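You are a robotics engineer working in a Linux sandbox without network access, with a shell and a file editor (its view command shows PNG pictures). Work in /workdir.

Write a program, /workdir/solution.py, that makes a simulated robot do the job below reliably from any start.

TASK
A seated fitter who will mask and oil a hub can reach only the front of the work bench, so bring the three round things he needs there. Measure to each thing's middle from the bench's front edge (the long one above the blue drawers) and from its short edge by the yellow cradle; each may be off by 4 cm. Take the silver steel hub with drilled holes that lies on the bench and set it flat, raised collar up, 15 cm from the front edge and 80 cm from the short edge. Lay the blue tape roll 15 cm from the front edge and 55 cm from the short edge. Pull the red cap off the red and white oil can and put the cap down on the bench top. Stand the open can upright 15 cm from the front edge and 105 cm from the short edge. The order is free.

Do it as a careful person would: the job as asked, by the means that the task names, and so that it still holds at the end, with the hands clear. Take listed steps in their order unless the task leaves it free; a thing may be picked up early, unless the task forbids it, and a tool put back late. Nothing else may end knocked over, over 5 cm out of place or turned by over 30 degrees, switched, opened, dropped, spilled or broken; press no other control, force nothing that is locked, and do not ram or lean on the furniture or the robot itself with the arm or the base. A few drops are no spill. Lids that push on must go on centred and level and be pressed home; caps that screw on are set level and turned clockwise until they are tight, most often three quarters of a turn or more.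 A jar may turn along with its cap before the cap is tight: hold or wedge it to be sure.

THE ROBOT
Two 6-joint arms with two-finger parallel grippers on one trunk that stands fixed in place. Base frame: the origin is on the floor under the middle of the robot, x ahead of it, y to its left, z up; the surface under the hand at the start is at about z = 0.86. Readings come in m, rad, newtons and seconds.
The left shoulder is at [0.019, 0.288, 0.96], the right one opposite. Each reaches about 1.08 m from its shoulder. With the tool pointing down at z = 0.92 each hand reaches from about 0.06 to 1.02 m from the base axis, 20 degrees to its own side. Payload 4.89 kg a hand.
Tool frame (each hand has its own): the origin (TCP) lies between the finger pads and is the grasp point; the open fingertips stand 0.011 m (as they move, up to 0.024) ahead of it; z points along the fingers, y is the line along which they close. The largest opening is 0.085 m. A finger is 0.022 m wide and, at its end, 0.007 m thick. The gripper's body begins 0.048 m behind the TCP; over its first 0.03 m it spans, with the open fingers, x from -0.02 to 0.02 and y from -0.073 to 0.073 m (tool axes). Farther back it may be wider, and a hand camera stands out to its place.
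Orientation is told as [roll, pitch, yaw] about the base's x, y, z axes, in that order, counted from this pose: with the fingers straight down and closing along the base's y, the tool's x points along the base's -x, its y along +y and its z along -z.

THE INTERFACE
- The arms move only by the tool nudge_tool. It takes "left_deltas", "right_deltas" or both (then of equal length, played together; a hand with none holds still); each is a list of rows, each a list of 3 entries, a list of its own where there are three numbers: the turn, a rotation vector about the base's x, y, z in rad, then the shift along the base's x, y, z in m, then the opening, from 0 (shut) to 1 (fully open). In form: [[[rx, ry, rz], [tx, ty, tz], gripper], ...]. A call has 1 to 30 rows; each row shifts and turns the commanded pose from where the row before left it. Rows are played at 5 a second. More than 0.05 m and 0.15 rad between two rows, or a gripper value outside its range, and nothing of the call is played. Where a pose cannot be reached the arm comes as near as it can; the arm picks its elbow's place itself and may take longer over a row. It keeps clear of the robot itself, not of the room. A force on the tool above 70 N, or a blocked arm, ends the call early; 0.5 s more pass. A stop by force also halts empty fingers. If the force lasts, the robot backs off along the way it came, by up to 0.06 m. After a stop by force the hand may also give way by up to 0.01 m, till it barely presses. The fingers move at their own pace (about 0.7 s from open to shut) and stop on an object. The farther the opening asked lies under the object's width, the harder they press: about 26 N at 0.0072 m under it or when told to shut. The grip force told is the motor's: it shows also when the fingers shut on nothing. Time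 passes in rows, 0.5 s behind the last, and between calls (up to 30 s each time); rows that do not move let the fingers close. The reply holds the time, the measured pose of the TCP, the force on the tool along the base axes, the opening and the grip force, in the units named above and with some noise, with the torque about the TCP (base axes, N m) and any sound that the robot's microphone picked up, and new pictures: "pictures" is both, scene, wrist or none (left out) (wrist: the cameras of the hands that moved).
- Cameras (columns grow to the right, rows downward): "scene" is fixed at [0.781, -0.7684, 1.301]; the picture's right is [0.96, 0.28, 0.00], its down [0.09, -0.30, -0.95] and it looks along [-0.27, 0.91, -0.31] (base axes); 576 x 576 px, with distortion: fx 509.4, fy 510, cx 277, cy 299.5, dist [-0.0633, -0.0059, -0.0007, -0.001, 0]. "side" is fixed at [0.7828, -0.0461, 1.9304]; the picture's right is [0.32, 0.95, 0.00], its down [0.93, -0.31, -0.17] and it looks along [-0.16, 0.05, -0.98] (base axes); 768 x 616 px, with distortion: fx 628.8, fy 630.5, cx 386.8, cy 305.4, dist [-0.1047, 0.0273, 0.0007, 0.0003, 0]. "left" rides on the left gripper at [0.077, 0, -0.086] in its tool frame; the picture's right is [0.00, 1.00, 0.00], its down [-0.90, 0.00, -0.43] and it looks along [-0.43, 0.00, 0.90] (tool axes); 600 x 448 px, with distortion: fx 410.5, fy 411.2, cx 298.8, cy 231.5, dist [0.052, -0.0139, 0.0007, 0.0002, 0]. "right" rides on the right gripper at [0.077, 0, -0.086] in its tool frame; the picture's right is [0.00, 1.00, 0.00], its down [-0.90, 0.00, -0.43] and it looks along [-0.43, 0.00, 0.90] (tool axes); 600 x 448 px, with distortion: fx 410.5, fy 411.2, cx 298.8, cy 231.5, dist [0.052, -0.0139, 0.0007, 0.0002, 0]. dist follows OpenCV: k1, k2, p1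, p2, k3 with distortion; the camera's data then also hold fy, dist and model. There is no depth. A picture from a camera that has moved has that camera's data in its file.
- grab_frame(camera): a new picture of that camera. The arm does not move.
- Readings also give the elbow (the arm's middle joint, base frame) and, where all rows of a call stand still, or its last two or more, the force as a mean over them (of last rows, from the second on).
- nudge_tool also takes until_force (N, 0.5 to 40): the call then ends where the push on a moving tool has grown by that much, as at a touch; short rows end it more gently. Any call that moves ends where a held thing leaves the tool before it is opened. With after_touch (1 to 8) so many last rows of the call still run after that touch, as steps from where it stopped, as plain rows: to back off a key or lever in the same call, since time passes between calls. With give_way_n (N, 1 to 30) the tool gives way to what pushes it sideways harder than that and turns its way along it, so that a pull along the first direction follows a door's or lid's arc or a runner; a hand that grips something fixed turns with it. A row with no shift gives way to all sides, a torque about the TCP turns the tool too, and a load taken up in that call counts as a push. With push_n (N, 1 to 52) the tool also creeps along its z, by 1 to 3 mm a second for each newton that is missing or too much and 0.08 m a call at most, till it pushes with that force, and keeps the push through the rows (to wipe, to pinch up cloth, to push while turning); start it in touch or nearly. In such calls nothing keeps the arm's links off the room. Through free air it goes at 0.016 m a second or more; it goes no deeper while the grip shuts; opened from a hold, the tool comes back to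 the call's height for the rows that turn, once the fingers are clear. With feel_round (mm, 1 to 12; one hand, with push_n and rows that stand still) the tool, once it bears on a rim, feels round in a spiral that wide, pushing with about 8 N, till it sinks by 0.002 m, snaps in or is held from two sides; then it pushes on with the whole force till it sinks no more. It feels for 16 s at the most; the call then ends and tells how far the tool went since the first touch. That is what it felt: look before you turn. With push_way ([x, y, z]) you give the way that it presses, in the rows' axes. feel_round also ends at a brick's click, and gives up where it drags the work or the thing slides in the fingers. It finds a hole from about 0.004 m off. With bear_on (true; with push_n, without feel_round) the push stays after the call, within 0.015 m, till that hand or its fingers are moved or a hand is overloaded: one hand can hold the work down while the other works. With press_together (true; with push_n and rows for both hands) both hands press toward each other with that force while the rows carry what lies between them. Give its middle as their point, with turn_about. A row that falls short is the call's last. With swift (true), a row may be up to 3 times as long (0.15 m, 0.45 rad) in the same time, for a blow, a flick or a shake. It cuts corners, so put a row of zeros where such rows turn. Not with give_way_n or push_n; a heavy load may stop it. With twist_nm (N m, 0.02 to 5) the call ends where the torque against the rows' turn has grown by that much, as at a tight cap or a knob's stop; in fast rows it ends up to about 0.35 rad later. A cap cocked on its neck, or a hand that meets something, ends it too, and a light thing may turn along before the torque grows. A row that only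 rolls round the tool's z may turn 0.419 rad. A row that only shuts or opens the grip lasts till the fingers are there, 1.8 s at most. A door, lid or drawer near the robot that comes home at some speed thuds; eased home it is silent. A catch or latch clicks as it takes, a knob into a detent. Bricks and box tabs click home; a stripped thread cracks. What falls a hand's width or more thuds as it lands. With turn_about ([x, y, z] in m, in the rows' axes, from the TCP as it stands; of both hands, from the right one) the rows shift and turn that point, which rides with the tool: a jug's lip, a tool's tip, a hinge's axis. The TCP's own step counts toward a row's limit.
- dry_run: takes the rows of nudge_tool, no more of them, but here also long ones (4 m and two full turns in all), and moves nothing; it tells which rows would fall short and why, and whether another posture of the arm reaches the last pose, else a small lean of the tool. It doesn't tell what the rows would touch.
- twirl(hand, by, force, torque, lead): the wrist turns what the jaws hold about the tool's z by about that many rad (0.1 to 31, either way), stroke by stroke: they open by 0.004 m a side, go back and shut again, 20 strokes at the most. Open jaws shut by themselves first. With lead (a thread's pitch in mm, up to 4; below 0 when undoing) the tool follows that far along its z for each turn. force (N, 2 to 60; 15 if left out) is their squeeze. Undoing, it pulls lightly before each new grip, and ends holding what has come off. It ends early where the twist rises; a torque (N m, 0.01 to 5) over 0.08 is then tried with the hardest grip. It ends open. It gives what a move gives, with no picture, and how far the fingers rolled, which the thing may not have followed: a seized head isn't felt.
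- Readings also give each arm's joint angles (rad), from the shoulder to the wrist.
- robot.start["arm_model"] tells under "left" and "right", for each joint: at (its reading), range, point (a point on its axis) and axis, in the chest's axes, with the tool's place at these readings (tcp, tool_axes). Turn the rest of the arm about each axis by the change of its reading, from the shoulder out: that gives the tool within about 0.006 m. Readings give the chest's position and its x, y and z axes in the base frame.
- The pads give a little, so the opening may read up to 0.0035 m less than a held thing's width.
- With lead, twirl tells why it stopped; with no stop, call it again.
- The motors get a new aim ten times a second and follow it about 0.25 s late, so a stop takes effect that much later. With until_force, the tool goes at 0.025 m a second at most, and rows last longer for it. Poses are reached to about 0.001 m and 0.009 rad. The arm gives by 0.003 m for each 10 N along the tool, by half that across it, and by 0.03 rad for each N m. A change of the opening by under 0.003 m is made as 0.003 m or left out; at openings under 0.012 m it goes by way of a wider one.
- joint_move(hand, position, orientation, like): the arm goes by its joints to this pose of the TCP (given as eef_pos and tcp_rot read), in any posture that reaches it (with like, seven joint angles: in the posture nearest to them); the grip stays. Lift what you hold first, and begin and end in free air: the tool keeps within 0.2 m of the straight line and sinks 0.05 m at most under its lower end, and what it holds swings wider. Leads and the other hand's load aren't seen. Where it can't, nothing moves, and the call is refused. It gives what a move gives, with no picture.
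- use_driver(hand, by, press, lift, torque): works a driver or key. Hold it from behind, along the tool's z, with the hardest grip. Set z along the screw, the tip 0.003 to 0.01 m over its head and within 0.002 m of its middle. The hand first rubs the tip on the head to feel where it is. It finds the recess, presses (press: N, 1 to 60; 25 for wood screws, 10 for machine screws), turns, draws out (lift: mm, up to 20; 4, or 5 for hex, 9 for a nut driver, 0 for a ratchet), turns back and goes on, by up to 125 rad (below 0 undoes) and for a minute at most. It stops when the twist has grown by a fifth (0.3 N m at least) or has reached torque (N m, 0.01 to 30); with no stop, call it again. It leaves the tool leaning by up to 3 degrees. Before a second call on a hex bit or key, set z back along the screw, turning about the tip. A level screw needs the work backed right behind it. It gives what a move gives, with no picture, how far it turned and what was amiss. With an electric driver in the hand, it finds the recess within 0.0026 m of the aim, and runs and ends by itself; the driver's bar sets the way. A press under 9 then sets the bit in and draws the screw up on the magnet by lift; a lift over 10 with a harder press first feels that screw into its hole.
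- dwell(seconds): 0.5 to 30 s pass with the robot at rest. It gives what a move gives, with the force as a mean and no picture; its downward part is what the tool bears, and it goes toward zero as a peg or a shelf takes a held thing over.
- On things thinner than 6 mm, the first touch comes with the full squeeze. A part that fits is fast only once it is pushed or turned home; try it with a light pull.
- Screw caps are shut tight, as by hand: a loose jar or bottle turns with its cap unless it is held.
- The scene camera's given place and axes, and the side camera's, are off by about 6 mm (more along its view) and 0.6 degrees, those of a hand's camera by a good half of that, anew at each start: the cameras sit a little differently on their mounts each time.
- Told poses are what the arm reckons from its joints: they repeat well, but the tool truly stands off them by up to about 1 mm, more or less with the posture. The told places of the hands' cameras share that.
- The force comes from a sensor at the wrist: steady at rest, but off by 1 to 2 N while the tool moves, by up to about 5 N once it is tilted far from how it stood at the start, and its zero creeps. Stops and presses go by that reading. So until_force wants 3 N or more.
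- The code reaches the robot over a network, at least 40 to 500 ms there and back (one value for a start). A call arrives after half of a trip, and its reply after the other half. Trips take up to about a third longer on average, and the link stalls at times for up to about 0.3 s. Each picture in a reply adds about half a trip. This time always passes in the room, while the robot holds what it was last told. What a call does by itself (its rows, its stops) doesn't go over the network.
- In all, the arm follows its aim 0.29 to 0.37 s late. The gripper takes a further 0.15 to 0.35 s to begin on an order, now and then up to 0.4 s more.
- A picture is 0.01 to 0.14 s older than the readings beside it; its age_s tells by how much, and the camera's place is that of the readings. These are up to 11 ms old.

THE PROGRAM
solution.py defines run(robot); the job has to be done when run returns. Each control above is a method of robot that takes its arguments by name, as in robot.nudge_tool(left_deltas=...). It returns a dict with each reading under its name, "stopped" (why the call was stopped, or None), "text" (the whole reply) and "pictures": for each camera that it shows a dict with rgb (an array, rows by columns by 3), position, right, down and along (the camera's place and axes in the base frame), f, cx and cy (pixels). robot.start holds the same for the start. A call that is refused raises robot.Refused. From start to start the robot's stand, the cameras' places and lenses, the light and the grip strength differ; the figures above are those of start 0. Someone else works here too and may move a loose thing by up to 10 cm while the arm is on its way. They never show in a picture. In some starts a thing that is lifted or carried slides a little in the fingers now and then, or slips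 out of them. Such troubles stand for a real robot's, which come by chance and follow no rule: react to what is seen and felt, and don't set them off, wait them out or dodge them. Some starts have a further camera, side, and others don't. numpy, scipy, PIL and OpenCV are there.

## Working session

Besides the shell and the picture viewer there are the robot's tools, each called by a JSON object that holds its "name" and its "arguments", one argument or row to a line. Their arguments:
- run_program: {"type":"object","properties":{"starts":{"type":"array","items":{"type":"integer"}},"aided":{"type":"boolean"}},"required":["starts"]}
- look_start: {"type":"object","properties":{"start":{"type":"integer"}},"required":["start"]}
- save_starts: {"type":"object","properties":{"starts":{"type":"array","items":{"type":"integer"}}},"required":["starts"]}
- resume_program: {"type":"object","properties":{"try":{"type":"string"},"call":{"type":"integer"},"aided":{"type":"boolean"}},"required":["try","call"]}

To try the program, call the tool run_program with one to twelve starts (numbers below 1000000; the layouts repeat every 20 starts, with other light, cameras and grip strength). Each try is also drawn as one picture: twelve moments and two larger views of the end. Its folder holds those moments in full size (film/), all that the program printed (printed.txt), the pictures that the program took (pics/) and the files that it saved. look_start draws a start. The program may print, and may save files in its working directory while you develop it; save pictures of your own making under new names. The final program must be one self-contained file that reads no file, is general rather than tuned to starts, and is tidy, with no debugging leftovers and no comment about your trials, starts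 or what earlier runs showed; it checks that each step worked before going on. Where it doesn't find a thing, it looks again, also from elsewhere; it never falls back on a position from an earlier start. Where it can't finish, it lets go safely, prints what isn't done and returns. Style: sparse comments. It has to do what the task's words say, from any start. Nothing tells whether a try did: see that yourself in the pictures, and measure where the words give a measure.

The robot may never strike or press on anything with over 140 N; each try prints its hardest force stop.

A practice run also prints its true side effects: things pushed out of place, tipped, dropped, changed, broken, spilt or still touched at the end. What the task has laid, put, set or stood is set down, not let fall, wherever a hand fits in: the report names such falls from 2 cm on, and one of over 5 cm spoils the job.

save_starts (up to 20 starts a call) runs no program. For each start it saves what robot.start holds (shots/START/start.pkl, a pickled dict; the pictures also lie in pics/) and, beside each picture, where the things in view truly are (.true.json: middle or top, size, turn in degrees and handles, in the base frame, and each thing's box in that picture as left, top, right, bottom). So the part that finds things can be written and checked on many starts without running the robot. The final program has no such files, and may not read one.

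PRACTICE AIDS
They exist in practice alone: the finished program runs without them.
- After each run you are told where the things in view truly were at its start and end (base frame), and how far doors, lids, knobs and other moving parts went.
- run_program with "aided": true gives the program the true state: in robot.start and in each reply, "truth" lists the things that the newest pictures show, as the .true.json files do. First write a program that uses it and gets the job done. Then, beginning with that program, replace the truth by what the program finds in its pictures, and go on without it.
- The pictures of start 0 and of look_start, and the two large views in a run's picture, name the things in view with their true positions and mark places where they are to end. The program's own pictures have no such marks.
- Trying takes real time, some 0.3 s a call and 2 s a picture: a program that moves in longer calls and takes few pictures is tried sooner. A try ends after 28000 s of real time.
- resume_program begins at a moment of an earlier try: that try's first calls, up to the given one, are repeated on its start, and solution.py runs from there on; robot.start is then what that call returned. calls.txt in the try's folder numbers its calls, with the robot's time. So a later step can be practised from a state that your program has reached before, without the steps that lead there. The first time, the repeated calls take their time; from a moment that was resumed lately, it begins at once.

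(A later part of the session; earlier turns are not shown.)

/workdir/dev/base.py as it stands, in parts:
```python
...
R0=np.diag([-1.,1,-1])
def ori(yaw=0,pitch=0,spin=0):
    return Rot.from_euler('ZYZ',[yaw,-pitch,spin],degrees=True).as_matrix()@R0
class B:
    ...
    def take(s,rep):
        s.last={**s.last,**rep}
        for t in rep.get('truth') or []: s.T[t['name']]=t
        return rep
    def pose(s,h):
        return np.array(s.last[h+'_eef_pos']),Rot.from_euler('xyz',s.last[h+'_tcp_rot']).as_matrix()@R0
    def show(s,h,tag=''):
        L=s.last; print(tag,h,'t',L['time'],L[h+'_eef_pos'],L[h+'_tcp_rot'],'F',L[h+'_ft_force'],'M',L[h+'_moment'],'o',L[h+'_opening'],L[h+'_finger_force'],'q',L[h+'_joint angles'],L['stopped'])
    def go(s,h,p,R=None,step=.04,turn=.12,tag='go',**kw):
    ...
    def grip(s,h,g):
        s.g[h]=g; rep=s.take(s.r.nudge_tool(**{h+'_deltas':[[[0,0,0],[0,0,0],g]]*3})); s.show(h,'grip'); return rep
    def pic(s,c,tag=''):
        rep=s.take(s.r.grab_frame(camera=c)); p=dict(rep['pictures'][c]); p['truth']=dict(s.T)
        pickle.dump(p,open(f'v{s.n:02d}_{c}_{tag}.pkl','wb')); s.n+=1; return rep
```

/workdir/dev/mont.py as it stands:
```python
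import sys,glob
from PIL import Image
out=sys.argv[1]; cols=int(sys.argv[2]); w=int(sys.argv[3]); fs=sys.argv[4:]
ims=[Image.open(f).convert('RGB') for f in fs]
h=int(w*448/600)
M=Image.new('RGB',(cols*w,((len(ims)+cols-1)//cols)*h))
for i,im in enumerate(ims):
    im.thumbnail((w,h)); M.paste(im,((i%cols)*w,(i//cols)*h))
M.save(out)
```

```bash
cd /workdir && f(){ sed -e 's/ q \[[^]]*\]//' -e 's/the force on the tool changed.*/force/' -e 's/ None$//' runs/004_start$1/printed.txt | cut -c1-230; }; f 25 | sed -n '11,50p'; for s in 0 2 4; do echo == $s; f $s | grep -A9 -E "TRUE drilled" | sed -n '16,23p'; done; f 4 | tail -11 | head -7
```

```text
go right t 17.1 [0.8301, -0.2301, 1.0701] [0.005, 0.0, 0.0] F [-0.2, -0.2, 0.7] M [0.03, -0.04, 0.01] o 0.0851 0.1
TRUE penetrating oil can [0.83, -0.23, 0.941] -90.0 0
go right t 20.9 [0.8301, -0.2302, 1.0173] [0.0, 0.002, -0.001] F [-0.5, -0.2, 0.9] M [0.0, -0.08, 0.01] o 0.0851 0.0
dwell right t 22.1 [0.8301, -0.2302, 1.0173] [-0.002, 0.003, -0.001] F [0.0, -0.4, 0.9] M [0.05, 0.0, 0.02] o 0.0851 0.1
grip right t 25.1 [0.8301, -0.2299, 1.0175] [0.0, 0.003, -0.001] F [0.3, 0.1, 3.1] M [0.01, 0.03, 0.01] o 0.0659 21.7
dwell right t 26.3 [0.8301, -0.2299, 1.0175] [0.0, 0.003, -0.001] F [0.2, 0.0, 3.1] M [0.02, 0.0, 0.01] o 0.0659 21.5
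go right t 28.1 [0.8309, -0.2304, 1.0341] [-0.005, -0.004, 0.0] F [-0.3, -0.2, -3.1] M [0.02, -0.04, 0.0] o 0.0659 21.4
dwell right t 29.3 [0.8309, -0.2303, 1.0342] [-0.005, -0.004, 0.0] F [-0.3, -0.4, -2.6] M [0.05, -0.05, 0.0] o 0.0659 21.2
TRUE penetrating oil can [0.831, -0.231, 0.957] -90.0 0
go right t 33.5 [0.5696, -0.281, 1.0369] [0.007, 0.0, -0.871] F [-0.4, -0.3, 2.1] M [0.1, 0.05, 0.02] o 0.0672 20.3
go right t 34.9 [0.5693, -0.2804, 1.0366] [0.005, 0.0, -0.871] F [0.1, -0.2, 1.4] M [0.06, 0.08, 0.03] o 0.0672 20.5 stopped in row 3 (right hand): force
dwell right t 36.1 [0.5699, -0.2807, 1.037] [0.003, 0.0, -0.871] F [-0.1, -0.2, 1.3] M [0.05, 0.04, 0.01] o 0.0672 20.3
go left t 38.6 [0.4543, -0.1432, 0.9648] [0.014, 1.485, 2.281] F [2.1, -1.7, -5.2] M [-0.53, -0.41, -0.05] o 0.0851 0.0
TRUE penetrating oil can [0.618, -0.279, 0.945] -114.0 35
go left t 40.6 [0.5254, -0.2268, 0.935] [0.016, 1.483, 2.283] F [1.6, -1.7, -4.7] M [-0.5, -0.39, 0.0] o 0.0851 0.0
go left t 44.3 [0.5701, -0.2791, 0.9351] [0.018, 1.483, 2.288] F [2.7, 0.8, -5.3] M [-0.55, -0.42, 0.03] o 0.0851 0.1
dwell left t 45.7 [0.5701, -0.2791, 0.9351] [0.021, 1.484, 2.292] F [2.5, 0.7, -5.1] M [-0.52, -0.4, 0.04] o 0.0851 0.1
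grip left t 48.2 [0.5701, -0.2794, 0.9354] [-0.002, 1.48, 2.274] F [1.5, -1.6, -5.2] M [-0.51, -0.41, -0.02] o 0.0 16.2
dwell left t 49.5 [0.5701, -0.2794, 0.9354] [-0.002, 1.48, 2.274] F [1.4, -1.6, -5.6] M [-0.53, -0.45, 0.01] o 0.0 16.6
 right t 49.5 [0.5699, -0.2809, 1.0365] [0.003, 0.0, -0.871] F [-0.1, -0.3, 0.0] M [0.04, -0.02, 0.0] o 0.0669 19.9
pull right t 51.1 [0.57, -0.281, 1.0396] [0.003, 0.0, -0.871] F [0.3, -0.6, 0.1] M [0.09, 0.04, 0.0] o 0.0669 19.9
     left t 51.1 [0.5702, -0.2794, 0.9354] [-0.002, 1.48, 2.274] F [1.4, -1.7, -5.2] M [-0.49, -0.41, 0.0] o 0.0 16.7
pull right t 52.2 [0.57, -0.2809, 1.0424] [0.003, 0.0, -0.871] F [-0.2, -0.3, -0.2] M [0.05, -0.02, -0.01] o 0.0669 19.3
     left t 52.2 [0.5701, -0.2794, 0.9354] [-0.002, 1.48, 2.274] F [1.8, -1.2, -5.3] M [-0.51, -0.42, -0.08] o 0.0 16.3
pull right t 53.4 [0.57, -0.2806, 1.0456] [0.003, 0.0, -0.871] F [-0.1, -0.3, -0.4] M [0.05, -0.02, -0.01] o 0.0669 19.8
     left t 53.4 [0.5702, -0.2794, 0.9354] [-0.002, 1.48, 2.274] F [1.6, -1.4, -5.4] M [-0.49, -0.42, -0.04] o 0.0 16.1
pull right t 54.5 [0.5698, -0.2808, 1.0484] [0.003, 0.0, -0.871] F [-0.3, 0.2, -0.4] M [-0.02, -0.04, -0.01] o 0.0669 20.3
     left t 54.5 [0.5702, -0.2794, 0.9354] [-0.002, 1.48, 2.274] F [1.6, -1.3, -5.8] M [-0.54, -0.45, -0.05] o 0.0 15.0
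pull right t 55.7 [0.5697, -0.2808, 1.0516] [0.003, 0.0, -0.871] F [-0.4, -0.1, -0.3] M [0.0, -0.05, 0.0] o 0.0669 19.3
     left t 55.7 [0.5702, -0.2794, 0.9354] [-0.002, 1.48, 2.274] F [1.5, -1.3, -5.4] M [-0.5, -0.42, -0.04] o 0.0 15.9
go right t 57.0 [0.5702, -0.2799, 1.0665] [0.003, 0.0, -0.871] F [-0.1, -0.7, -0.5] M [0.1, -0.01, 0.0] o 0.0669 20.1
dwell right t 58.2 [0.5702, -0.2799, 1.0664] [0.003, 0.0, -0.871] F [-0.4, -0.3, -0.4] M [0.04, -0.05, 0.0] o 0.0669 19.9
TRUE penetrating oil can [0.617, -0.325, 0.943] -134.0 39
TRUE lid [0.574, -0.283, 1.046] -133.0 23
go right t 61.3 [0.6197, -0.4103, 1.0673] [-0.003, 0.0, -0.871] F [-0.6, 0.2, 0.1] M [-0.04, -0.07, 0.0] o 0.0669 19.7
go right t 63.8 [0.6208, -0.4108, 0.9129] [0.0, -0.003, -0.876] F [1.1, -2.0, 7.4] M [0.07, -0.04, 0.01] o 0.0669 19.5
go right t 65.2 [0.6209, -0.4105, 0.9111] [0.004, -0.002, -0.881] F [-0.1, 0.4, -0.2] M [-0.06, -0.01, -0.01] o 0.0616 10.3 stopped in row 3 (right hand): force
dwell right t 66.4 [0.6196, -0.4099, 0.911] [0.003, -0.002, -0.871] F [-0.4, 0.1, 0.0] M [-0.01, -0.06, 0.0] o 0.0595 20.7
grip right t 68.7 [0.6196, -0.41, 0.911] [0.003, -0.002, -0.871] F [-0.1, -0.3, 0.2] M [0.01, -0.02, -0.01] o 0.0851 0.0
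go right t 70.2 [0.6198, -0.4099, 1.0004] [-0.004, 0.004, -0.878] F [-0.4, -0.4, -0.1] M [0.05, -0.06, -0.01] o 0.0851 0.1
== 0
dwell left t 93.6 [0.8199, 0.0598, 0.8916] [-0.002, -0.005, 0.002] F [-0.3, 0.3, 0.3] M [-0.05, -0.03, 0.02] o 0.0848 0.1
grip left t 96.2 [0.8197, 0.0601, 0.8913] [0.003, -0.003, 0.002] F [-0.1, 0.8, 0.3] M [-0.68, -0.02, 0.02] o 0.076 26.0
dwell left t 97.3 [0.8197, 0.0601, 0.8912] [0.003, -0.003, 0.002] F [0.1, -0.3, 0.4] M [0.58, 0.03, -0.11] o 0.076 25.6
go left t 99.1 [0.8212, 0.0591, 0.9008] [0.003, 0.004, 0.002] F [-0.1, 0.5, -25.3] M [-0.02, -0.07, -0.02] o 0.076 26.0
dwell left t 100.2 [0.8215, 0.0589, 0.9037] [0.002, 0.002, 0.002] F [-0.5, -2.8, -21.0] M [0.05, -0.01, 0.01] o 0.076 26.0
TRUE drilled steel hub [0.821, 0.059, 0.877] -90.0 0
go left t 102.0 [0.7586, 0.05, 0.9119] [-0.004, 0.003, 0.003] F [-0.3, -0.2, 0.1] M [0.01, -0.03, 0.02] o 0.0 20.0 stopped in row 4 (left hand): the held thing left the tool; the commanded pose is now the measured one
dwell left t 103.2 [0.7584, 0.05, 0.9119] [-0.002, 0.005, 0.003] F [-0.5, -0.2, 0.1] M [0.04, -0.05, 0.02] o 0.0 20.9
== 2
dwell left t 101.7 [0.8197, 0.0104, 0.8904] [-0.002, 0.002, 0.0] F [0.3, 0.1, 0.2] M [0.01, 0.06, 0.01] o 0.0848 0.1
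grip left t 104.0 [0.8197, 0.0094, 0.8907] [-0.005, 0.002, -0.002] F [-1.9, -1.4, 0.2] M [-0.74, 0.01, 0.12] o 0.076 26.9
dwell left t 105.3 [0.8197, 0.0094, 0.8906] [-0.007, 0.002, -0.002] F [-2.3, -3.5, 0.1] M [0.69, 0.0, 0.05] o 0.076 27.3
go left t 107.2 [0.8212, 0.0113, 0.8981] [0.004, 0.005, -0.002] F [-0.2, 1.0, -29.1] M [-0.13, 0.0, -0.01] o 0.076 27.4
dwell left t 108.5 [0.8214, 0.0108, 0.9007] [0.005, 0.002, -0.002] F [0.1, -0.4, -27.0] M [-0.04, -0.04, -0.01] o 0.076 26.8
TRUE drilled steel hub [0.822, 0.011, 0.877] -90.0 0
go left t 111.3 [0.6952, -0.0095, 0.9184] [0.002, -0.011, 0.0] F [-0.3, 1.2, 1.2] M [-0.12, -0.05, -0.02] o 0.0187 3.0 stopped in row 7 (left hand): the held thing left the tool; the commanded pose is now the measured one
dwell left t 112.6 [0.6953, -0.0096, 0.9187] [0.002, -0.011, 0.0] F [-0.7, 0.6, -1.0] M [-0.1, -0.08, -0.01] o 0.0 21.5
== 4
dwell left t 93.0 [0.821, -0.0411, 0.8913] [0.0, -0.002, 0.0] F [0.6, 0.0, 0.5] M [0.0, 0.1, 0.0] o 0.0848 0.0
grip left t 95.5 [0.821, -0.0408, 0.8913] [0.002, 0.0, 0.0] F [1.4, -1.3, 0.2] M [0.47, 0.07, -0.21] o 0.076 30.6
dwell left t 96.6 [0.821, -0.0408, 0.8913] [0.002, -0.002, 0.0] F [0.2, 1.3, 1.3] M [-0.53, 0.11, 0.26] o 0.076 30.7
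go left t 98.3 [0.8203, -0.0402, 0.9013] [-0.002, 0.005, 0.0] F [0.4, 0.8, -23.1] M [-0.06, 0.09, 0.02] o 0.076 30.2
dwell left t 99.3 [0.8206, -0.0403, 0.9037] [0.002, 0.003, 0.0] F [0.3, 0.1, -21.8] M [0.02, 0.03, -0.02] o 0.076 30.9
TRUE drilled steel hub [0.819, -0.04, 0.877] -90.0 0
go left t 101.2 [0.7567, -0.0469, 0.9128] [0.003, 0.004, 0.005] F [-4.0, 5.9, 2.0] M [0.11, 0.18, 0.07] o 0.0 20.2 stopped in row 4 (left hand): the held thing left the tool; the commanded pose is now the measured one
dwell left t 102.2 [0.7567, -0.0487, 0.9125] [0.002, 0.004, 0.003] F [-2.5, 2.5, 1.4] M [0.04, 0.09, 0.04] o 0.0 24.8
dwell left t 138.6 [0.8428, 0.2457, 0.9042] [-0.004, -0.007, 0.002] F [0.5, 1.2, 1.8] M [-0.07, 0.05, -0.01] o 0.0553 0.0
grip left t 140.8 [0.8432, 0.2455, 0.9084] [0.0, -0.004, 0.002] F [0.2, 0.8, 8.5] M [0.04, 0.18, 0.02] o 0.0 21.1
go left t 141.9 [0.8277, 0.2378, 0.9085] [0.0, -0.01, 0.003] F [5.9, 2.7, 13.9] M [0.02, 0.22, -0.01] o 0.0 21.1
dwell left t 143.0 [0.8277, 0.2378, 0.9085] [0.002, -0.01, 0.003] F [5.9, 2.2, 14.1] M [0.07, 0.24, 0.0] o 0.0 20.9
go left t 146.4 [0.5727, 0.2158, 0.9085] [-0.002, -0.009, -0.002] F [10.0, 1.7, 26.2] M [0.05, 0.16, 0.0] o 0.0 21.0
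go left t 147.5 [0.5722, 0.2158, 0.9087] [-0.002, -0.009, -0.002] F [0.8, 0.3, 0.5] M [-0.02, 0.09, -0.01] o 0.0 24.3 stopped in row 2 (left hand): force
dwell left t 148.6 [0.5727, 0.2161, 0.9085] [-0.002, -0.011, -0.002] F [0.7, 0.1, 0.8] M [-0.02, 0.14, -0.01] o 0.0 24.9
```

View /workdir/runs/004_start25/film.png

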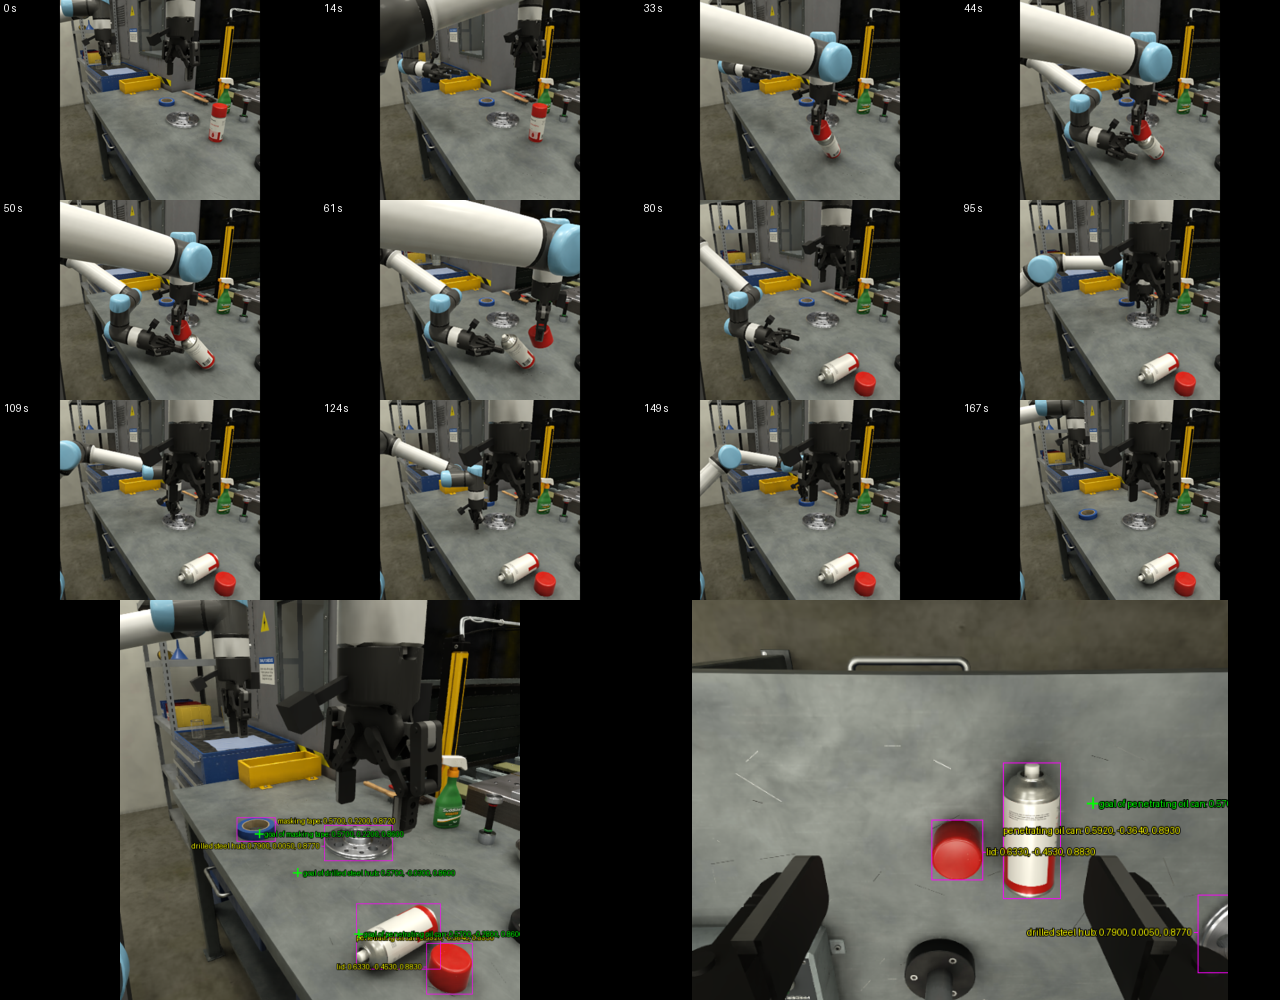

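```bash
cd /workdir && f(){ sed -e 's/ q \[[^]]*\]//' -e 's/the force on the tool changed.*/force/' -e 's/ None$//' runs/004_start$1/printed.txt | cut -c1-150; }; f 0 | grep -E "^pull"; f 4 | grep -E "^pull|TRUE mask"; cat dev/base.py > solution.py && cat >> solution.py <<'EOF'
def run(robot):
    b=B(robot)
    def dw(h,tag='dwell'):
        b.take(robot.dwell(seconds=.5)); b.show(h,tag)
    def tr(n):
        t=b.T.get(n,{}); print('TRUE',n,t.get('centre'),t.get('yaw'),t.get('tilt')); return np.array(t.get('centre'))
    def jm(h,p,R,like):
        b.take(robot.joint_move(hand=h,position=list(p),orientation=Rot.from_matrix(R@R0.T).as_euler('xyz').tolist(),like=like)); b.show(h,'jm')
    def two(dl,dr,n,tag,**kw):
        rep=b.take(robot.nudge_tool(left_deltas=[[[0,0,0],(np.array(dl)/n).tolist(),b.g[L]]]*n,right_deltas=[[[0,0,0],(np.array(dr)/n).tolist(),b.g[Rr]]]*n,**kw))
        b.show(L,tag); b.show(Rr,tag); print([l for l in rep['text'].split('\n') if not l.startswith(('left','right','chest','time'))])
    CAN='penetrating oil can'; HUB='drilled steel hub'; TAPE='masking tape'
    t=tr(TAPE); h=tr(HUB); c=tr(CAN)
    ey=h[1]+.76; Z=.86
    L='left'; Rr='right'
    S=ori(-10,85,180); d=S[:,2]*[1,1,0]
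    jm(Rr,[.6,-.3,1.15],S,[0,.3,0,1.9,.6,-1.3,0])
    b.go(Rr,c-.2*d+[0,0,.07],S); b.pic(Rr,'canside'); c=tr(CAN)
    b.go(Rr,c-.07*d,S); b.pic(Rr,'canside'); c2=tr(CAN)
    if np.linalg.norm(c2-c)>.003:
        b.go(Rr,c-.2*d,S); c=c2; b.go(Rr,c-.12*d,S); b.go(Rr,c-.07*d,S)
    b.go(Rr,c,S,until_force=5); b.pic(Rr,'canat'); tr(CAN)
    b.grip(Rr,0)
    b.go(Rr,c+[0,0,.015],S,step=.005); dw(Rr)
    g=np.array([.57,ey-1.05,c[2]])
    b.go(Rr,g+[0,0,.015],S,step=.015); b.pic(Rr,'canheld'); tr(CAN)
    b.go(Rr,g-[0,0,.005],S,step=.002,until_force=4); dw(Rr)
    Rc=ori(-55,25); u=-Rc[:,2]; l=np.array([g[0],g[1],1.016])
    b.go(L,l+[-.03,.04,.10],Rc); b.pic(L,'cap'); tr(CAN)
    b.go(L,l+[0,0,.05],Rc); b.pic(L,'cap')
    b.go(L,l,Rc,until_force=5); dw(L)
    b.grip(L,0); b.pic('scene')
    b.go(L,l+[0,0,.05],Rc,step=.005); dw(L); b.pic(L,'capheld'); tr(CAN); tr('lid')
    p=np.array([.5,ey-.35,l[2]+.05])
    b.go(L,l+[0,.12,.05],Rc,step=.02); b.pic(L,'capair')
    b.go(L,[g[0],g[1]+.15,Z+.06],ori(-50,10),step=.02)
    b.go(L,[p[0],p[1],Z+.05],ori(-20,25),step=.02)
    b.go(L,[p[0],p[1],Z+.018],ori(-20,25),step=.002,until_force=4); dw(L)
    b.grip(L,1)
    b.go(L,[p[0],p[1],1.02],ori(-20,10)); b.pic(L,'capdone'); tr('lid')
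    b.grip(Rr,1)
    b.go(Rr,g-.075*d,S,step=.015); b.pic(Rr,'candone')
    b.go(Rr,g-.075*d+[0,0,.2],S); b.pic(Rr,'candone')
    b.go(Rr,[.6,-.3,1.2],S)
    jm(Rr,[.6,-.25,1.2],ori(),robot.start['right_joint angles'])
    V=ori(-90)
    b.g[L]=b.g[Rr]=1
    b.go(Rr,[.7,h[1]-.15,1.1],V)
    for k in range(2):
        b.go(L,[h[0],h[1]+.115,.93],V); b.go(Rr,[h[0],h[1]-.115,.93],V); b.pic(L,'hub'); b.pic(Rr,'hub'); h2=tr(HUB)
        if np.linalg.norm(h2-h)<.003: break
        h=h2
    for a,s in ((L,1),(Rr,-1)):
        b.go(a,[h[0],h[1]+s*.115,.885],V)
        b.go(a,[h[0],h[1]+s*.115,.865],V,step=.002,until_force=4)
        b.go(a,[h[0],h[1]+s*.10,b.pose(a)[0][2]+.002],V)
    b.pic(L,'hubat'); b.pic(Rr,'hubat'); tr(HUB)
    def mid(): return ((b.pose(L)[0]-b.pose(Rr)[0])/2).tolist()
    P=lambda: dict(press_together=True,push_n=50,turn_about=mid())
    two([0,0,0],[0,0,0],10,'press',**P())
    b.take(robot.dwell(seconds=.5)); b.show(L,'dw'); b.show(Rr,'dw')
    two([0,0,.02],[0,0,.02],8,'lift',**P()); b.pic('scene'); b.pic(L,'hubheld'); tr(HUB)
    dd=[.57-h[0],ey-.8-h[1],0]
    two(dd,dd,20,'carry',**P()); b.pic('scene'); b.pic(L,'hubheld'); tr(HUB)
    two([0,0,-.02],[0,0,-.02],10,'lower',**P()); b.pic(L,'hubheld'); tr(HUB)
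    two([0,.02,0],[0,-.02,0],6,'apart')
    two([0,0,.06],[0,0,.06],3,'up'); b.pic(L,'hubdone'); tr(HUB)
    print(' '*2500)
EOF
```

```text
pull right t 49.2 [0.5698, -0.2296, 1.0185] [-0.004, -0.003, -0.871] F [0.2, 0.4, -7.2] M [-0.09, -0.1, 0.01] o 0.066 25.7
pull right t 50.2 [0.5704, -0.2294, 1.0241] [-0.002, -0.002, -0.871] F [0.1, 0.0, 0.0] M [0.0, 0.02, 0.0] o 0.066 25.4
pull right t 51.2 [0.5699, -0.2297, 1.0266] [-0.004, -0.002, -0.871] F [-0.1, -0.3, -0.7] M [0.05, 0.01, -0.01] o 0.066 25.3
pull right t 52.1 [0.5701, -0.2297, 1.0299] [-0.004, -0.002, -0.871] F [0.0, 0.1, -0.6] M [-0.01, 0.01, -0.02] o 0.066 25.2
pull right t 53.1 [0.5699, -0.2298, 1.0328] [-0.004, -0.002, -0.871] F [-0.1, -0.5, -1.3] M [0.07, 0.01, -0.01] o 0.066 26.1
TRUE masking tape [0.88, 0.22, 0.872] -90.0 0
pull right t 48.3 [0.5697, -0.3299, 1.0189] [0.003, -0.007, -0.871] F [4.0, -0.3, -6.0] M [-0.06, -0.16, 0.01] o 0.066 30.8
pull right t 49.2 [0.5694, -0.3299, 1.0243] [-0.002, -0.002, -0.871] F [0.3, 0.0, -1.1] M [0.0, 0.04, -0.01] o 0.066 30.9
pull right t 50.2 [0.5696, -0.3298, 1.0274] [-0.002, -0.003, -0.871] F [-0.2, -0.1, -1.0] M [0.03, -0.03, 0.0] o 0.066 30.6
pull right t 51.1 [0.5694, -0.3298, 1.0304] [-0.002, -0.003, -0.871] F [-0.4, -0.3, -0.5] M [0.05, -0.07, -0.01] o 0.066 31.3
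pull right t 52.0 [0.5697, -0.3297, 1.0337] [-0.002, -0.003, -0.871] F [0.2, -0.2, -0.8] M [0.04, 0.04, 0.0] o 0.066 30.5
TRUE masking tape [0.88, 0.22, 0.872] -90.0 0
TRUE masking tape [0.826, 0.19, 0.872] -91.0 0
```

{"name": "run_program", "arguments": {
  "starts": [25,4],
  "aided": true
}}

```text
start 25: the program ran to its end; ended at 122 s after 67 calls; force stops 0; side effects: none; picture: runs/005_start25/film.png
truly, at the start (base frame, m): drilled steel hub middle [0.82, 0.01, 0.877], turned -90.0 degrees; work bench top [0.84, -0.3, 0.86], turned -90.0 degrees; masking tape middle [0.88, 0.27, 0.872], turned -90.0 degrees; penetrating oil can middle [0.83, -0.23, 0.941], turned -90.0 degrees; lid middle [0.83, -0.23, 1.013], turned -90.0 degrees
truly, at the end (base frame, m): drilled steel hub middle [0.571, -0.03, 0.877], turned -90.0 degrees; work bench top [0.84, -0.3, 0.86], turned -90.0 degrees; masking tape middle [0.88, 0.27, 0.872], turned -90.0 degrees; penetrating oil can middle [0.57, -0.28, 0.941], turned -91.0 degrees; left bench drawer middle [0.591, 0.2, 0.731], slid to 0.0 (shut 0.0, open 0.34); lid middle [0.498, 0.421, 0.883], turned -54.0 degrees; right bench drawer middle [0.591, -0.52, 0.731], slid to 0.0 (shut 0.0, open 0.34)
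truly, parts that move: right bench drawer slides from 0 (shut) to 340 (open) mm: 0 at the start, 0 to 0 on the way, 0 at the end; small spray bottle trigger turns from 0 (shut) to 20 (open) degrees: -0 at the start, -0 to -0 on the way, -0 at the end; left bench drawer slides from 0 (shut) to 340 (open) mm: 0 at the start, 0 to 0 on the way, 0 at the end

start 4: the program ran to its end; ended at 105 s after 67 calls; force stops 0; side effects: none; picture: runs/005_start4/film.png
truly, at the start (base frame, m): drilled steel hub middle [0.82, -0.04, 0.877], turned -90.0 degrees; work bench top [0.84, -0.35, 0.86], turned -90.0 degrees; masking tape middle [0.88, 0.22, 0.872], turned -90.0 degrees; penetrating oil can middle [0.83, -0.28, 0.941], turned -90.0 degrees; lid middle [0.83, -0.28, 1.013], turned -90.0 degrees
truly, at the end (base frame, m): drilled steel hub middle [0.57, -0.08, 0.877], turned -90.0 degrees; work bench top [0.84, -0.35, 0.86], turned -90.0 degrees; masking tape middle [0.88, 0.22, 0.872], turned -90.0 degrees; penetrating oil can middle [0.57, -0.33, 0.941], turned -90.0 degrees; lid middle [0.5, 0.371, 0.883], turned -55.0 degrees
truly, parts that move: small spray bottle trigger turns from 0 (shut) to 20 (open) degrees: -0 at the start, -0 to -0 on the way, -0 at the end; left bench drawer slides from 0 (shut) to 340 (open) mm: 0 at the start, 0 to 0 on the way, 0 at the end
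```

```bash
cd /workdir && f(){ sed -e 's/ q \[[^]]*\]//' -e 's/the force on the tool changed.*/force/' -e 's/ None$//' runs/005_start$1/printed.txt | cut -c1-200; }; f 25 | sed -n '13,16p'; f 25 | grep -A4 "^grip right" | tail -5; f 25 | tail -37 | grep -v '^\[\]' | head -27; f 4 | grep -E "^(lift|carry|TRUE dr)"; python3 dev/mont.py /tmp/a.png 5 380 $(ls runs/005_start25/pics/*.png | grep -v /000_)
```

```text
dwell right t 18.8 [0.8302, -0.2302, 0.9559] [0.051, 1.482, 3.02] F [1.5, -5.1, 0.9] M [0.16, 0.57, 0.6] o 0.0648 22.1
go right t 23.4 [0.5693, -0.2807, 0.956] [-0.016, 1.482, 2.949] F [1.9, -4.5, 1.1] M [0.16, 0.6, 0.5] o 0.0648 21.6
TRUE penetrating oil can [0.569, -0.281, 0.956] -91.0 0
go right t 26.6 [0.5702, -0.2798, 0.9416] [-0.014, 1.482, 2.951] F [1.4, -4.7, 1.6] M [0.15, 0.65, 0.54] o 0.0648 21.3 stopped in row 11 (right hand): force
grip right t 67.7 [0.5701, -0.2801, 0.9416] [-0.016, 1.482, 2.948] F [1.5, -4.4, 4.4] M [0.15, 0.59, 0.51] o 0.0851 0.1
go right t 69.7 [0.4967, -0.2669, 0.9407] [-0.016, 1.482, 2.948] F [1.9, -4.8, 4.0] M [0.15, 0.55, 0.55] o 0.0851 0.1
go right t 72.4 [0.4968, -0.2669, 1.1415] [0.003, 1.486, 2.977] F [1.6, -5.0, 4.1] M [0.14, 0.59, 0.57] o 0.0851 0.0
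go right t 74.5 [0.5999, -0.3001, 1.2] [0.007, 1.48, 2.969] F [1.8, -4.2, 4.3] M [0.15, 0.59, 0.48] o 0.0851 0.0
jm right t 79.4 [0.6005, -0.2499, 1.1995] [-0.004, 0.0, 0.002] F [-0.6, 0.0, -0.3] M [-0.01, -0.08, 0.01] o 0.0851 0.1
jm right t 79.4 [0.6005, -0.2499, 1.1995] [-0.004, 0.0, 0.002] F [-0.6, 0.0, -0.3] M [-0.01, -0.08, 0.01] o 0.0851 0.1
go right t 83.1 [0.699, -0.1394, 1.1011] [0.004, 0.002, -1.572] F [-0.5, -0.9, 0.6] M [0.13, -0.07, 0.01] o 0.0851 0.1
go left t 86.5 [0.8197, 0.1247, 0.9293] [0.0, 0.009, -1.573] F [0.0, 0.7, 0.1] M [-0.12, 0.02, 0.01] o 0.0848 0.1
go right t 88.7 [0.8203, -0.1043, 0.9291] [-0.002, -0.005, -1.572] F [-0.5, -0.4, 0.5] M [0.04, -0.09, 0.01] o 0.0851 0.0
TRUE drilled steel hub [0.82, 0.01, 0.877] -90.0 0
go left t 90.7 [0.82, 0.1246, 0.8851] [-0.002, -0.002, -1.571] F [0.4, 0.3, 0.3] M [-0.07, 0.05, 0.01] o 0.0848 0.1
go left t 93.8 [0.8205, 0.1246, 0.8712] [0.0, 0.0, -1.571] F [-0.2, 0.3, 0.9] M [-0.06, -0.08, 0.02] o 0.0851 0.6 stopped in row 11 (left hand): force
go left t 94.9 [0.8198, 0.11, 0.8725] [-0.002, 0.0, -1.571] F [-0.2, 0.4, -0.3] M [-0.08, -0.02, 0.0] o 0.0848 0.1
go right t 96.2 [0.8198, -0.1051, 0.8852] [0.0, -0.005, -1.572] F [-0.5, -0.3, 0.7] M [0.05, -0.07, 0.01] o 0.0851 0.1
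go right t 99.3 [0.8197, -0.1048, 0.8706] [0.0, 0.002, -1.573] F [0.0, -0.4, 1.6] M [0.04, -0.05, 0.02] o 0.0851 0.1 stopped in row 11 (right hand): force
go right t 100.4 [0.8204, -0.0902, 0.8724] [-0.002, 0.002, -1.573] F [-0.5, -0.5, 0.4] M [0.07, -0.08, 0.01] o 0.0851 0.1
TRUE drilled steel hub [0.82, 0.01, 0.877] -90.0 0
press left t 104.2 [0.8212, 0.1051, 0.8726] [-0.003, 0.019, -1.564] F [-2.2, 49.5, 0.3] M [0.01, -0.49, -0.04] o 0.0856 1.3
press right t 104.2 [0.8215, -0.0849, 0.8726] [-0.003, -0.017, -1.569] F [-4.6, -49.8, 5.3] M [0.01, 0.74, 0.14] o 0.0856 0.5
dw left t 105.5 [0.8213, 0.1051, 0.8725] [-0.003, 0.019, -1.564] F [-5.3, 50.5, 2.1] M [-0.02, -0.94, 0.0] o 0.0856 1.2
dw right t 105.5 [0.8218, -0.0848, 0.8725] [-0.005, -0.017, -1.568] F [-0.6, -49.9, 3.2] M [-0.03, 1.04, 0.24] o 0.0856 0.6
lift left t 108.0 [0.8221, 0.1052, 0.8825] [-0.01, 0.024, -1.566] F [0.4, 48.9, -14.9] M [0.15, 0.09, -0.09] o 0.0856 1.3
lift right t 108.0 [0.8225, -0.0846, 0.8818] [-0.012, -0.023, -1.569] F [-0.7, -49.4, -15.5] M [-0.19, -0.12, 0.2] o 0.0856 0.4
TRUE drilled steel hub [0.823, 0.01, 0.887] -90.0 0
carry left t 113.7 [0.5702, 0.0649, 0.8833] [-0.009, 0.024, -1.566] F [-0.3, 51.3, -14.1] M [0.1, 0.0, -0.05] o 0.0856 0.5
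carry right t 113.7 [0.5702, -0.125, 0.8835] [-0.01, -0.024, -1.569] F [0.1, -51.4, -15.1] M [-0.25, 0.03, 0.05] o 0.0856 0.1
TRUE drilled steel hub [0.571, -0.03, 0.888] -90.0 0
lower left t 117.3 [0.5703, 0.065, 0.8726] [-0.005, 0.019, -1.566] F [-2.1, 49.2, 4.7] M [-0.01, 0.02, 0.0] o 0.0856 0.6
lower right t 117.3 [0.5706, -0.125, 0.8724] [-0.007, -0.019, -1.569] F [-5.2, -51.9, 5.1] M [-0.01, -0.08, 0.09] o 0.0856 0.0
TRUE drilled steel hub [0.571, -0.03, 0.877] -90.0 0
apart left t 119.9 [0.5692, 0.0685, 0.8732] [-0.002, -0.002, -1.571] F [0.0, 0.1, -0.3] M [-0.03, 0.01, -0.01] o 0.0848 0.0
apart right t 119.9 [0.5699, -0.1295, 0.8727] [-0.002, 0.005, -1.566] F [-0.2, 0.0, 0.1] M [0.01, -0.02, 0.0] o 0.0851 0.0
TRUE drilled steel hub [0.82, -0.04, 0.877] -90.0 0
TRUE drilled steel hub [0.82, -0.04, 0.877] -90.0 0
TRUE drilled steel hub [0.82, -0.04, 0.877] -90.0 0
lift left t 94.1 [0.8223, 0.0541, 0.8824] [-0.011, 0.026, -1.578] F [-1.1, 50.6, -14.5] M [0.07, 0.1, -0.71] o 0.0852 0.4
lift right t 94.1 [0.8225, -0.1354, 0.8828] [-0.004, -0.024, -1.57] F [1.7, -50.2, -16.0] M [-0.26, -0.01, 0.39] o 0.0857 0.0
TRUE drilled steel hub [0.822, -0.04, 0.887] -90.0 0
carry left t 99.0 [0.5705, 0.0148, 0.8832] [-0.009, 0.028, -1.576] F [-0.7, 52.5, -14.0] M [0.18, 0.16, -0.59] o 0.0852 0.0
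carry right t 99.0 [0.5705, -0.1749, 0.885] [-0.004, -0.028, -1.569] F [1.9, -52.7, -15.2] M [-0.36, 0.03, 0.29] o 0.0852 0.0
TRUE drilled steel hub [0.57, -0.08, 0.888] -90.0 1
TRUE drilled steel hub [0.57, -0.08, 0.877] -90.0 0
TRUE drilled steel hub [0.57, -0.08, 0.877] -90.0 0
```

View /tmp/a.png

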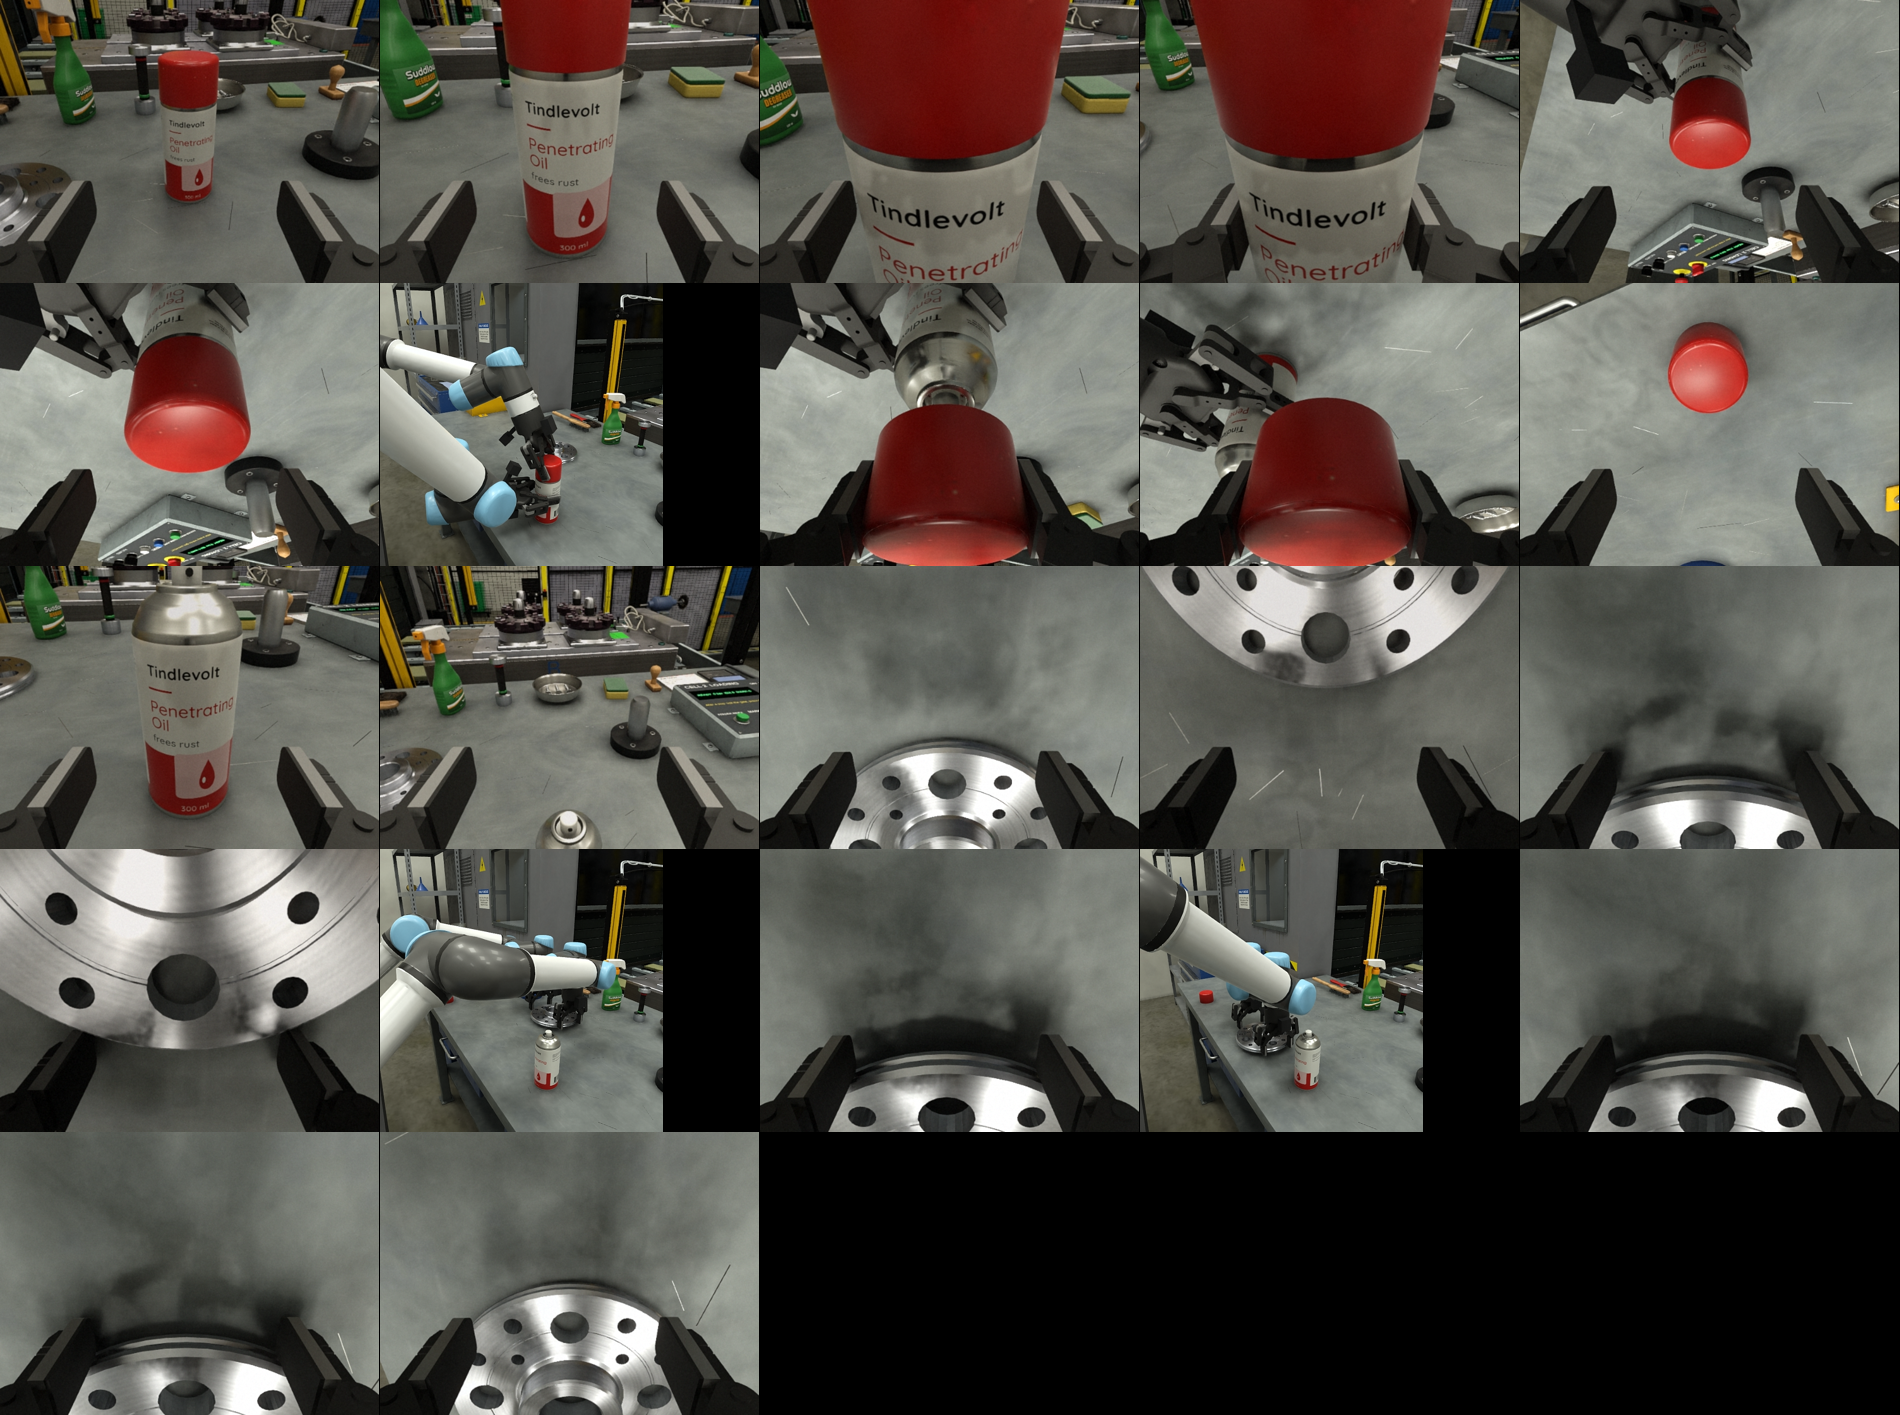

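```bash
cd /workdir && cat > dev/t1.py <<'EOF'
import pickle,cv2,numpy as np
def px(p,P):
    c=(P-p['position'])@np.array([p['right'],p['down'],p['along']]).T
    x,y=c[...,0]/c[...,2],c[...,1]/c[...,2]; k1,k2,p1,p2,k3=p['dist']; r=x*x+y*y; s=1+k1*r+k2*r*r
    return (p['f']*(x*s+2*p1*x*y+p2*(r+2*x*x))+p['cx']).astype('f4'),(p['fy']*(y*s+p1*(r+2*y*y)+2*p2*x*y)+p['cy']).astype('f4')
out=[]
for f in ['v05_left_hub','v06_left_hub']:
    p=pickle.load(open(f'runs/002_start0/{f}.pkl','rb'))
    g=np.arange(-.11,.11,.0004); X,Y=np.meshgrid(g+.82,g+.06,indexing='ij')
    im=cv2.remap(p['rgb'],*px(p,np.dstack([X,Y,X*0+.874])),cv2.INTER_CUBIC); out.append(im)
    gray=cv2.GaussianBlur(cv2.cvtColor(im,cv2.COLOR_RGB2GRAY),(0,0),1.5)
    c=cv2.HoughCircles(gray,cv2.HOUGH_GRADIENT_ALT,1,20,param1=80,param2=.7,minRadius=8,maxRadius=45)[0]
    c=np.c_[c[:,1]*.0004-.11,c[:,0]*.0004-.11,c[:,2]*.0004]
    m=c[c[:,2]>.011,:2].mean(0); print(m,(c[:,2]>.011).sum())
    for a in c: print('  R %.4f ang %.1f r %.4f'%(np.hypot(*(a[:2]-m)),np.degrees(np.arctan2(*(a[:2]-m)[::-1])),a[2]))
cv2.imwrite('/tmp/a.png',np.hstack(out)[...,::-1])
EOF
python3 dev/t1.py | head -18
```

```text
[-0.00184  0.00216] 5
  R 0.0658 ang -0.5 r 0.0131
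  R 0.0666 ang -89.8 r 0.0131
  R 0.0662 ang -179.2 r 0.0131
  R 0.0646 ang 90.5 r 0.0132
  R 0.0035 ang 79.5 r 0.0158
  R 0.0772 ang 29.7 r 0.0058
  R 0.0543 ang -45.8 r 0.0057
  R 0.0768 ang 120.5 r 0.0062
  R 0.0773 ang 150.7 r 0.0062
  R 0.0784 ang -60.5 r 0.0062
  R 0.0782 ang -149.4 r 0.0062
  R 0.0779 ang -30.7 r 0.0062
  R 0.0770 ang 59.9 r 0.0061
  R 0.0785 ang -119.8 r 0.0061
  R 0.0532 ang 135.9 r 0.0048
  R 0.0545 ang -134.4 r 0.0047
  R 0.0530 ang 44.4 r 0.0046
```

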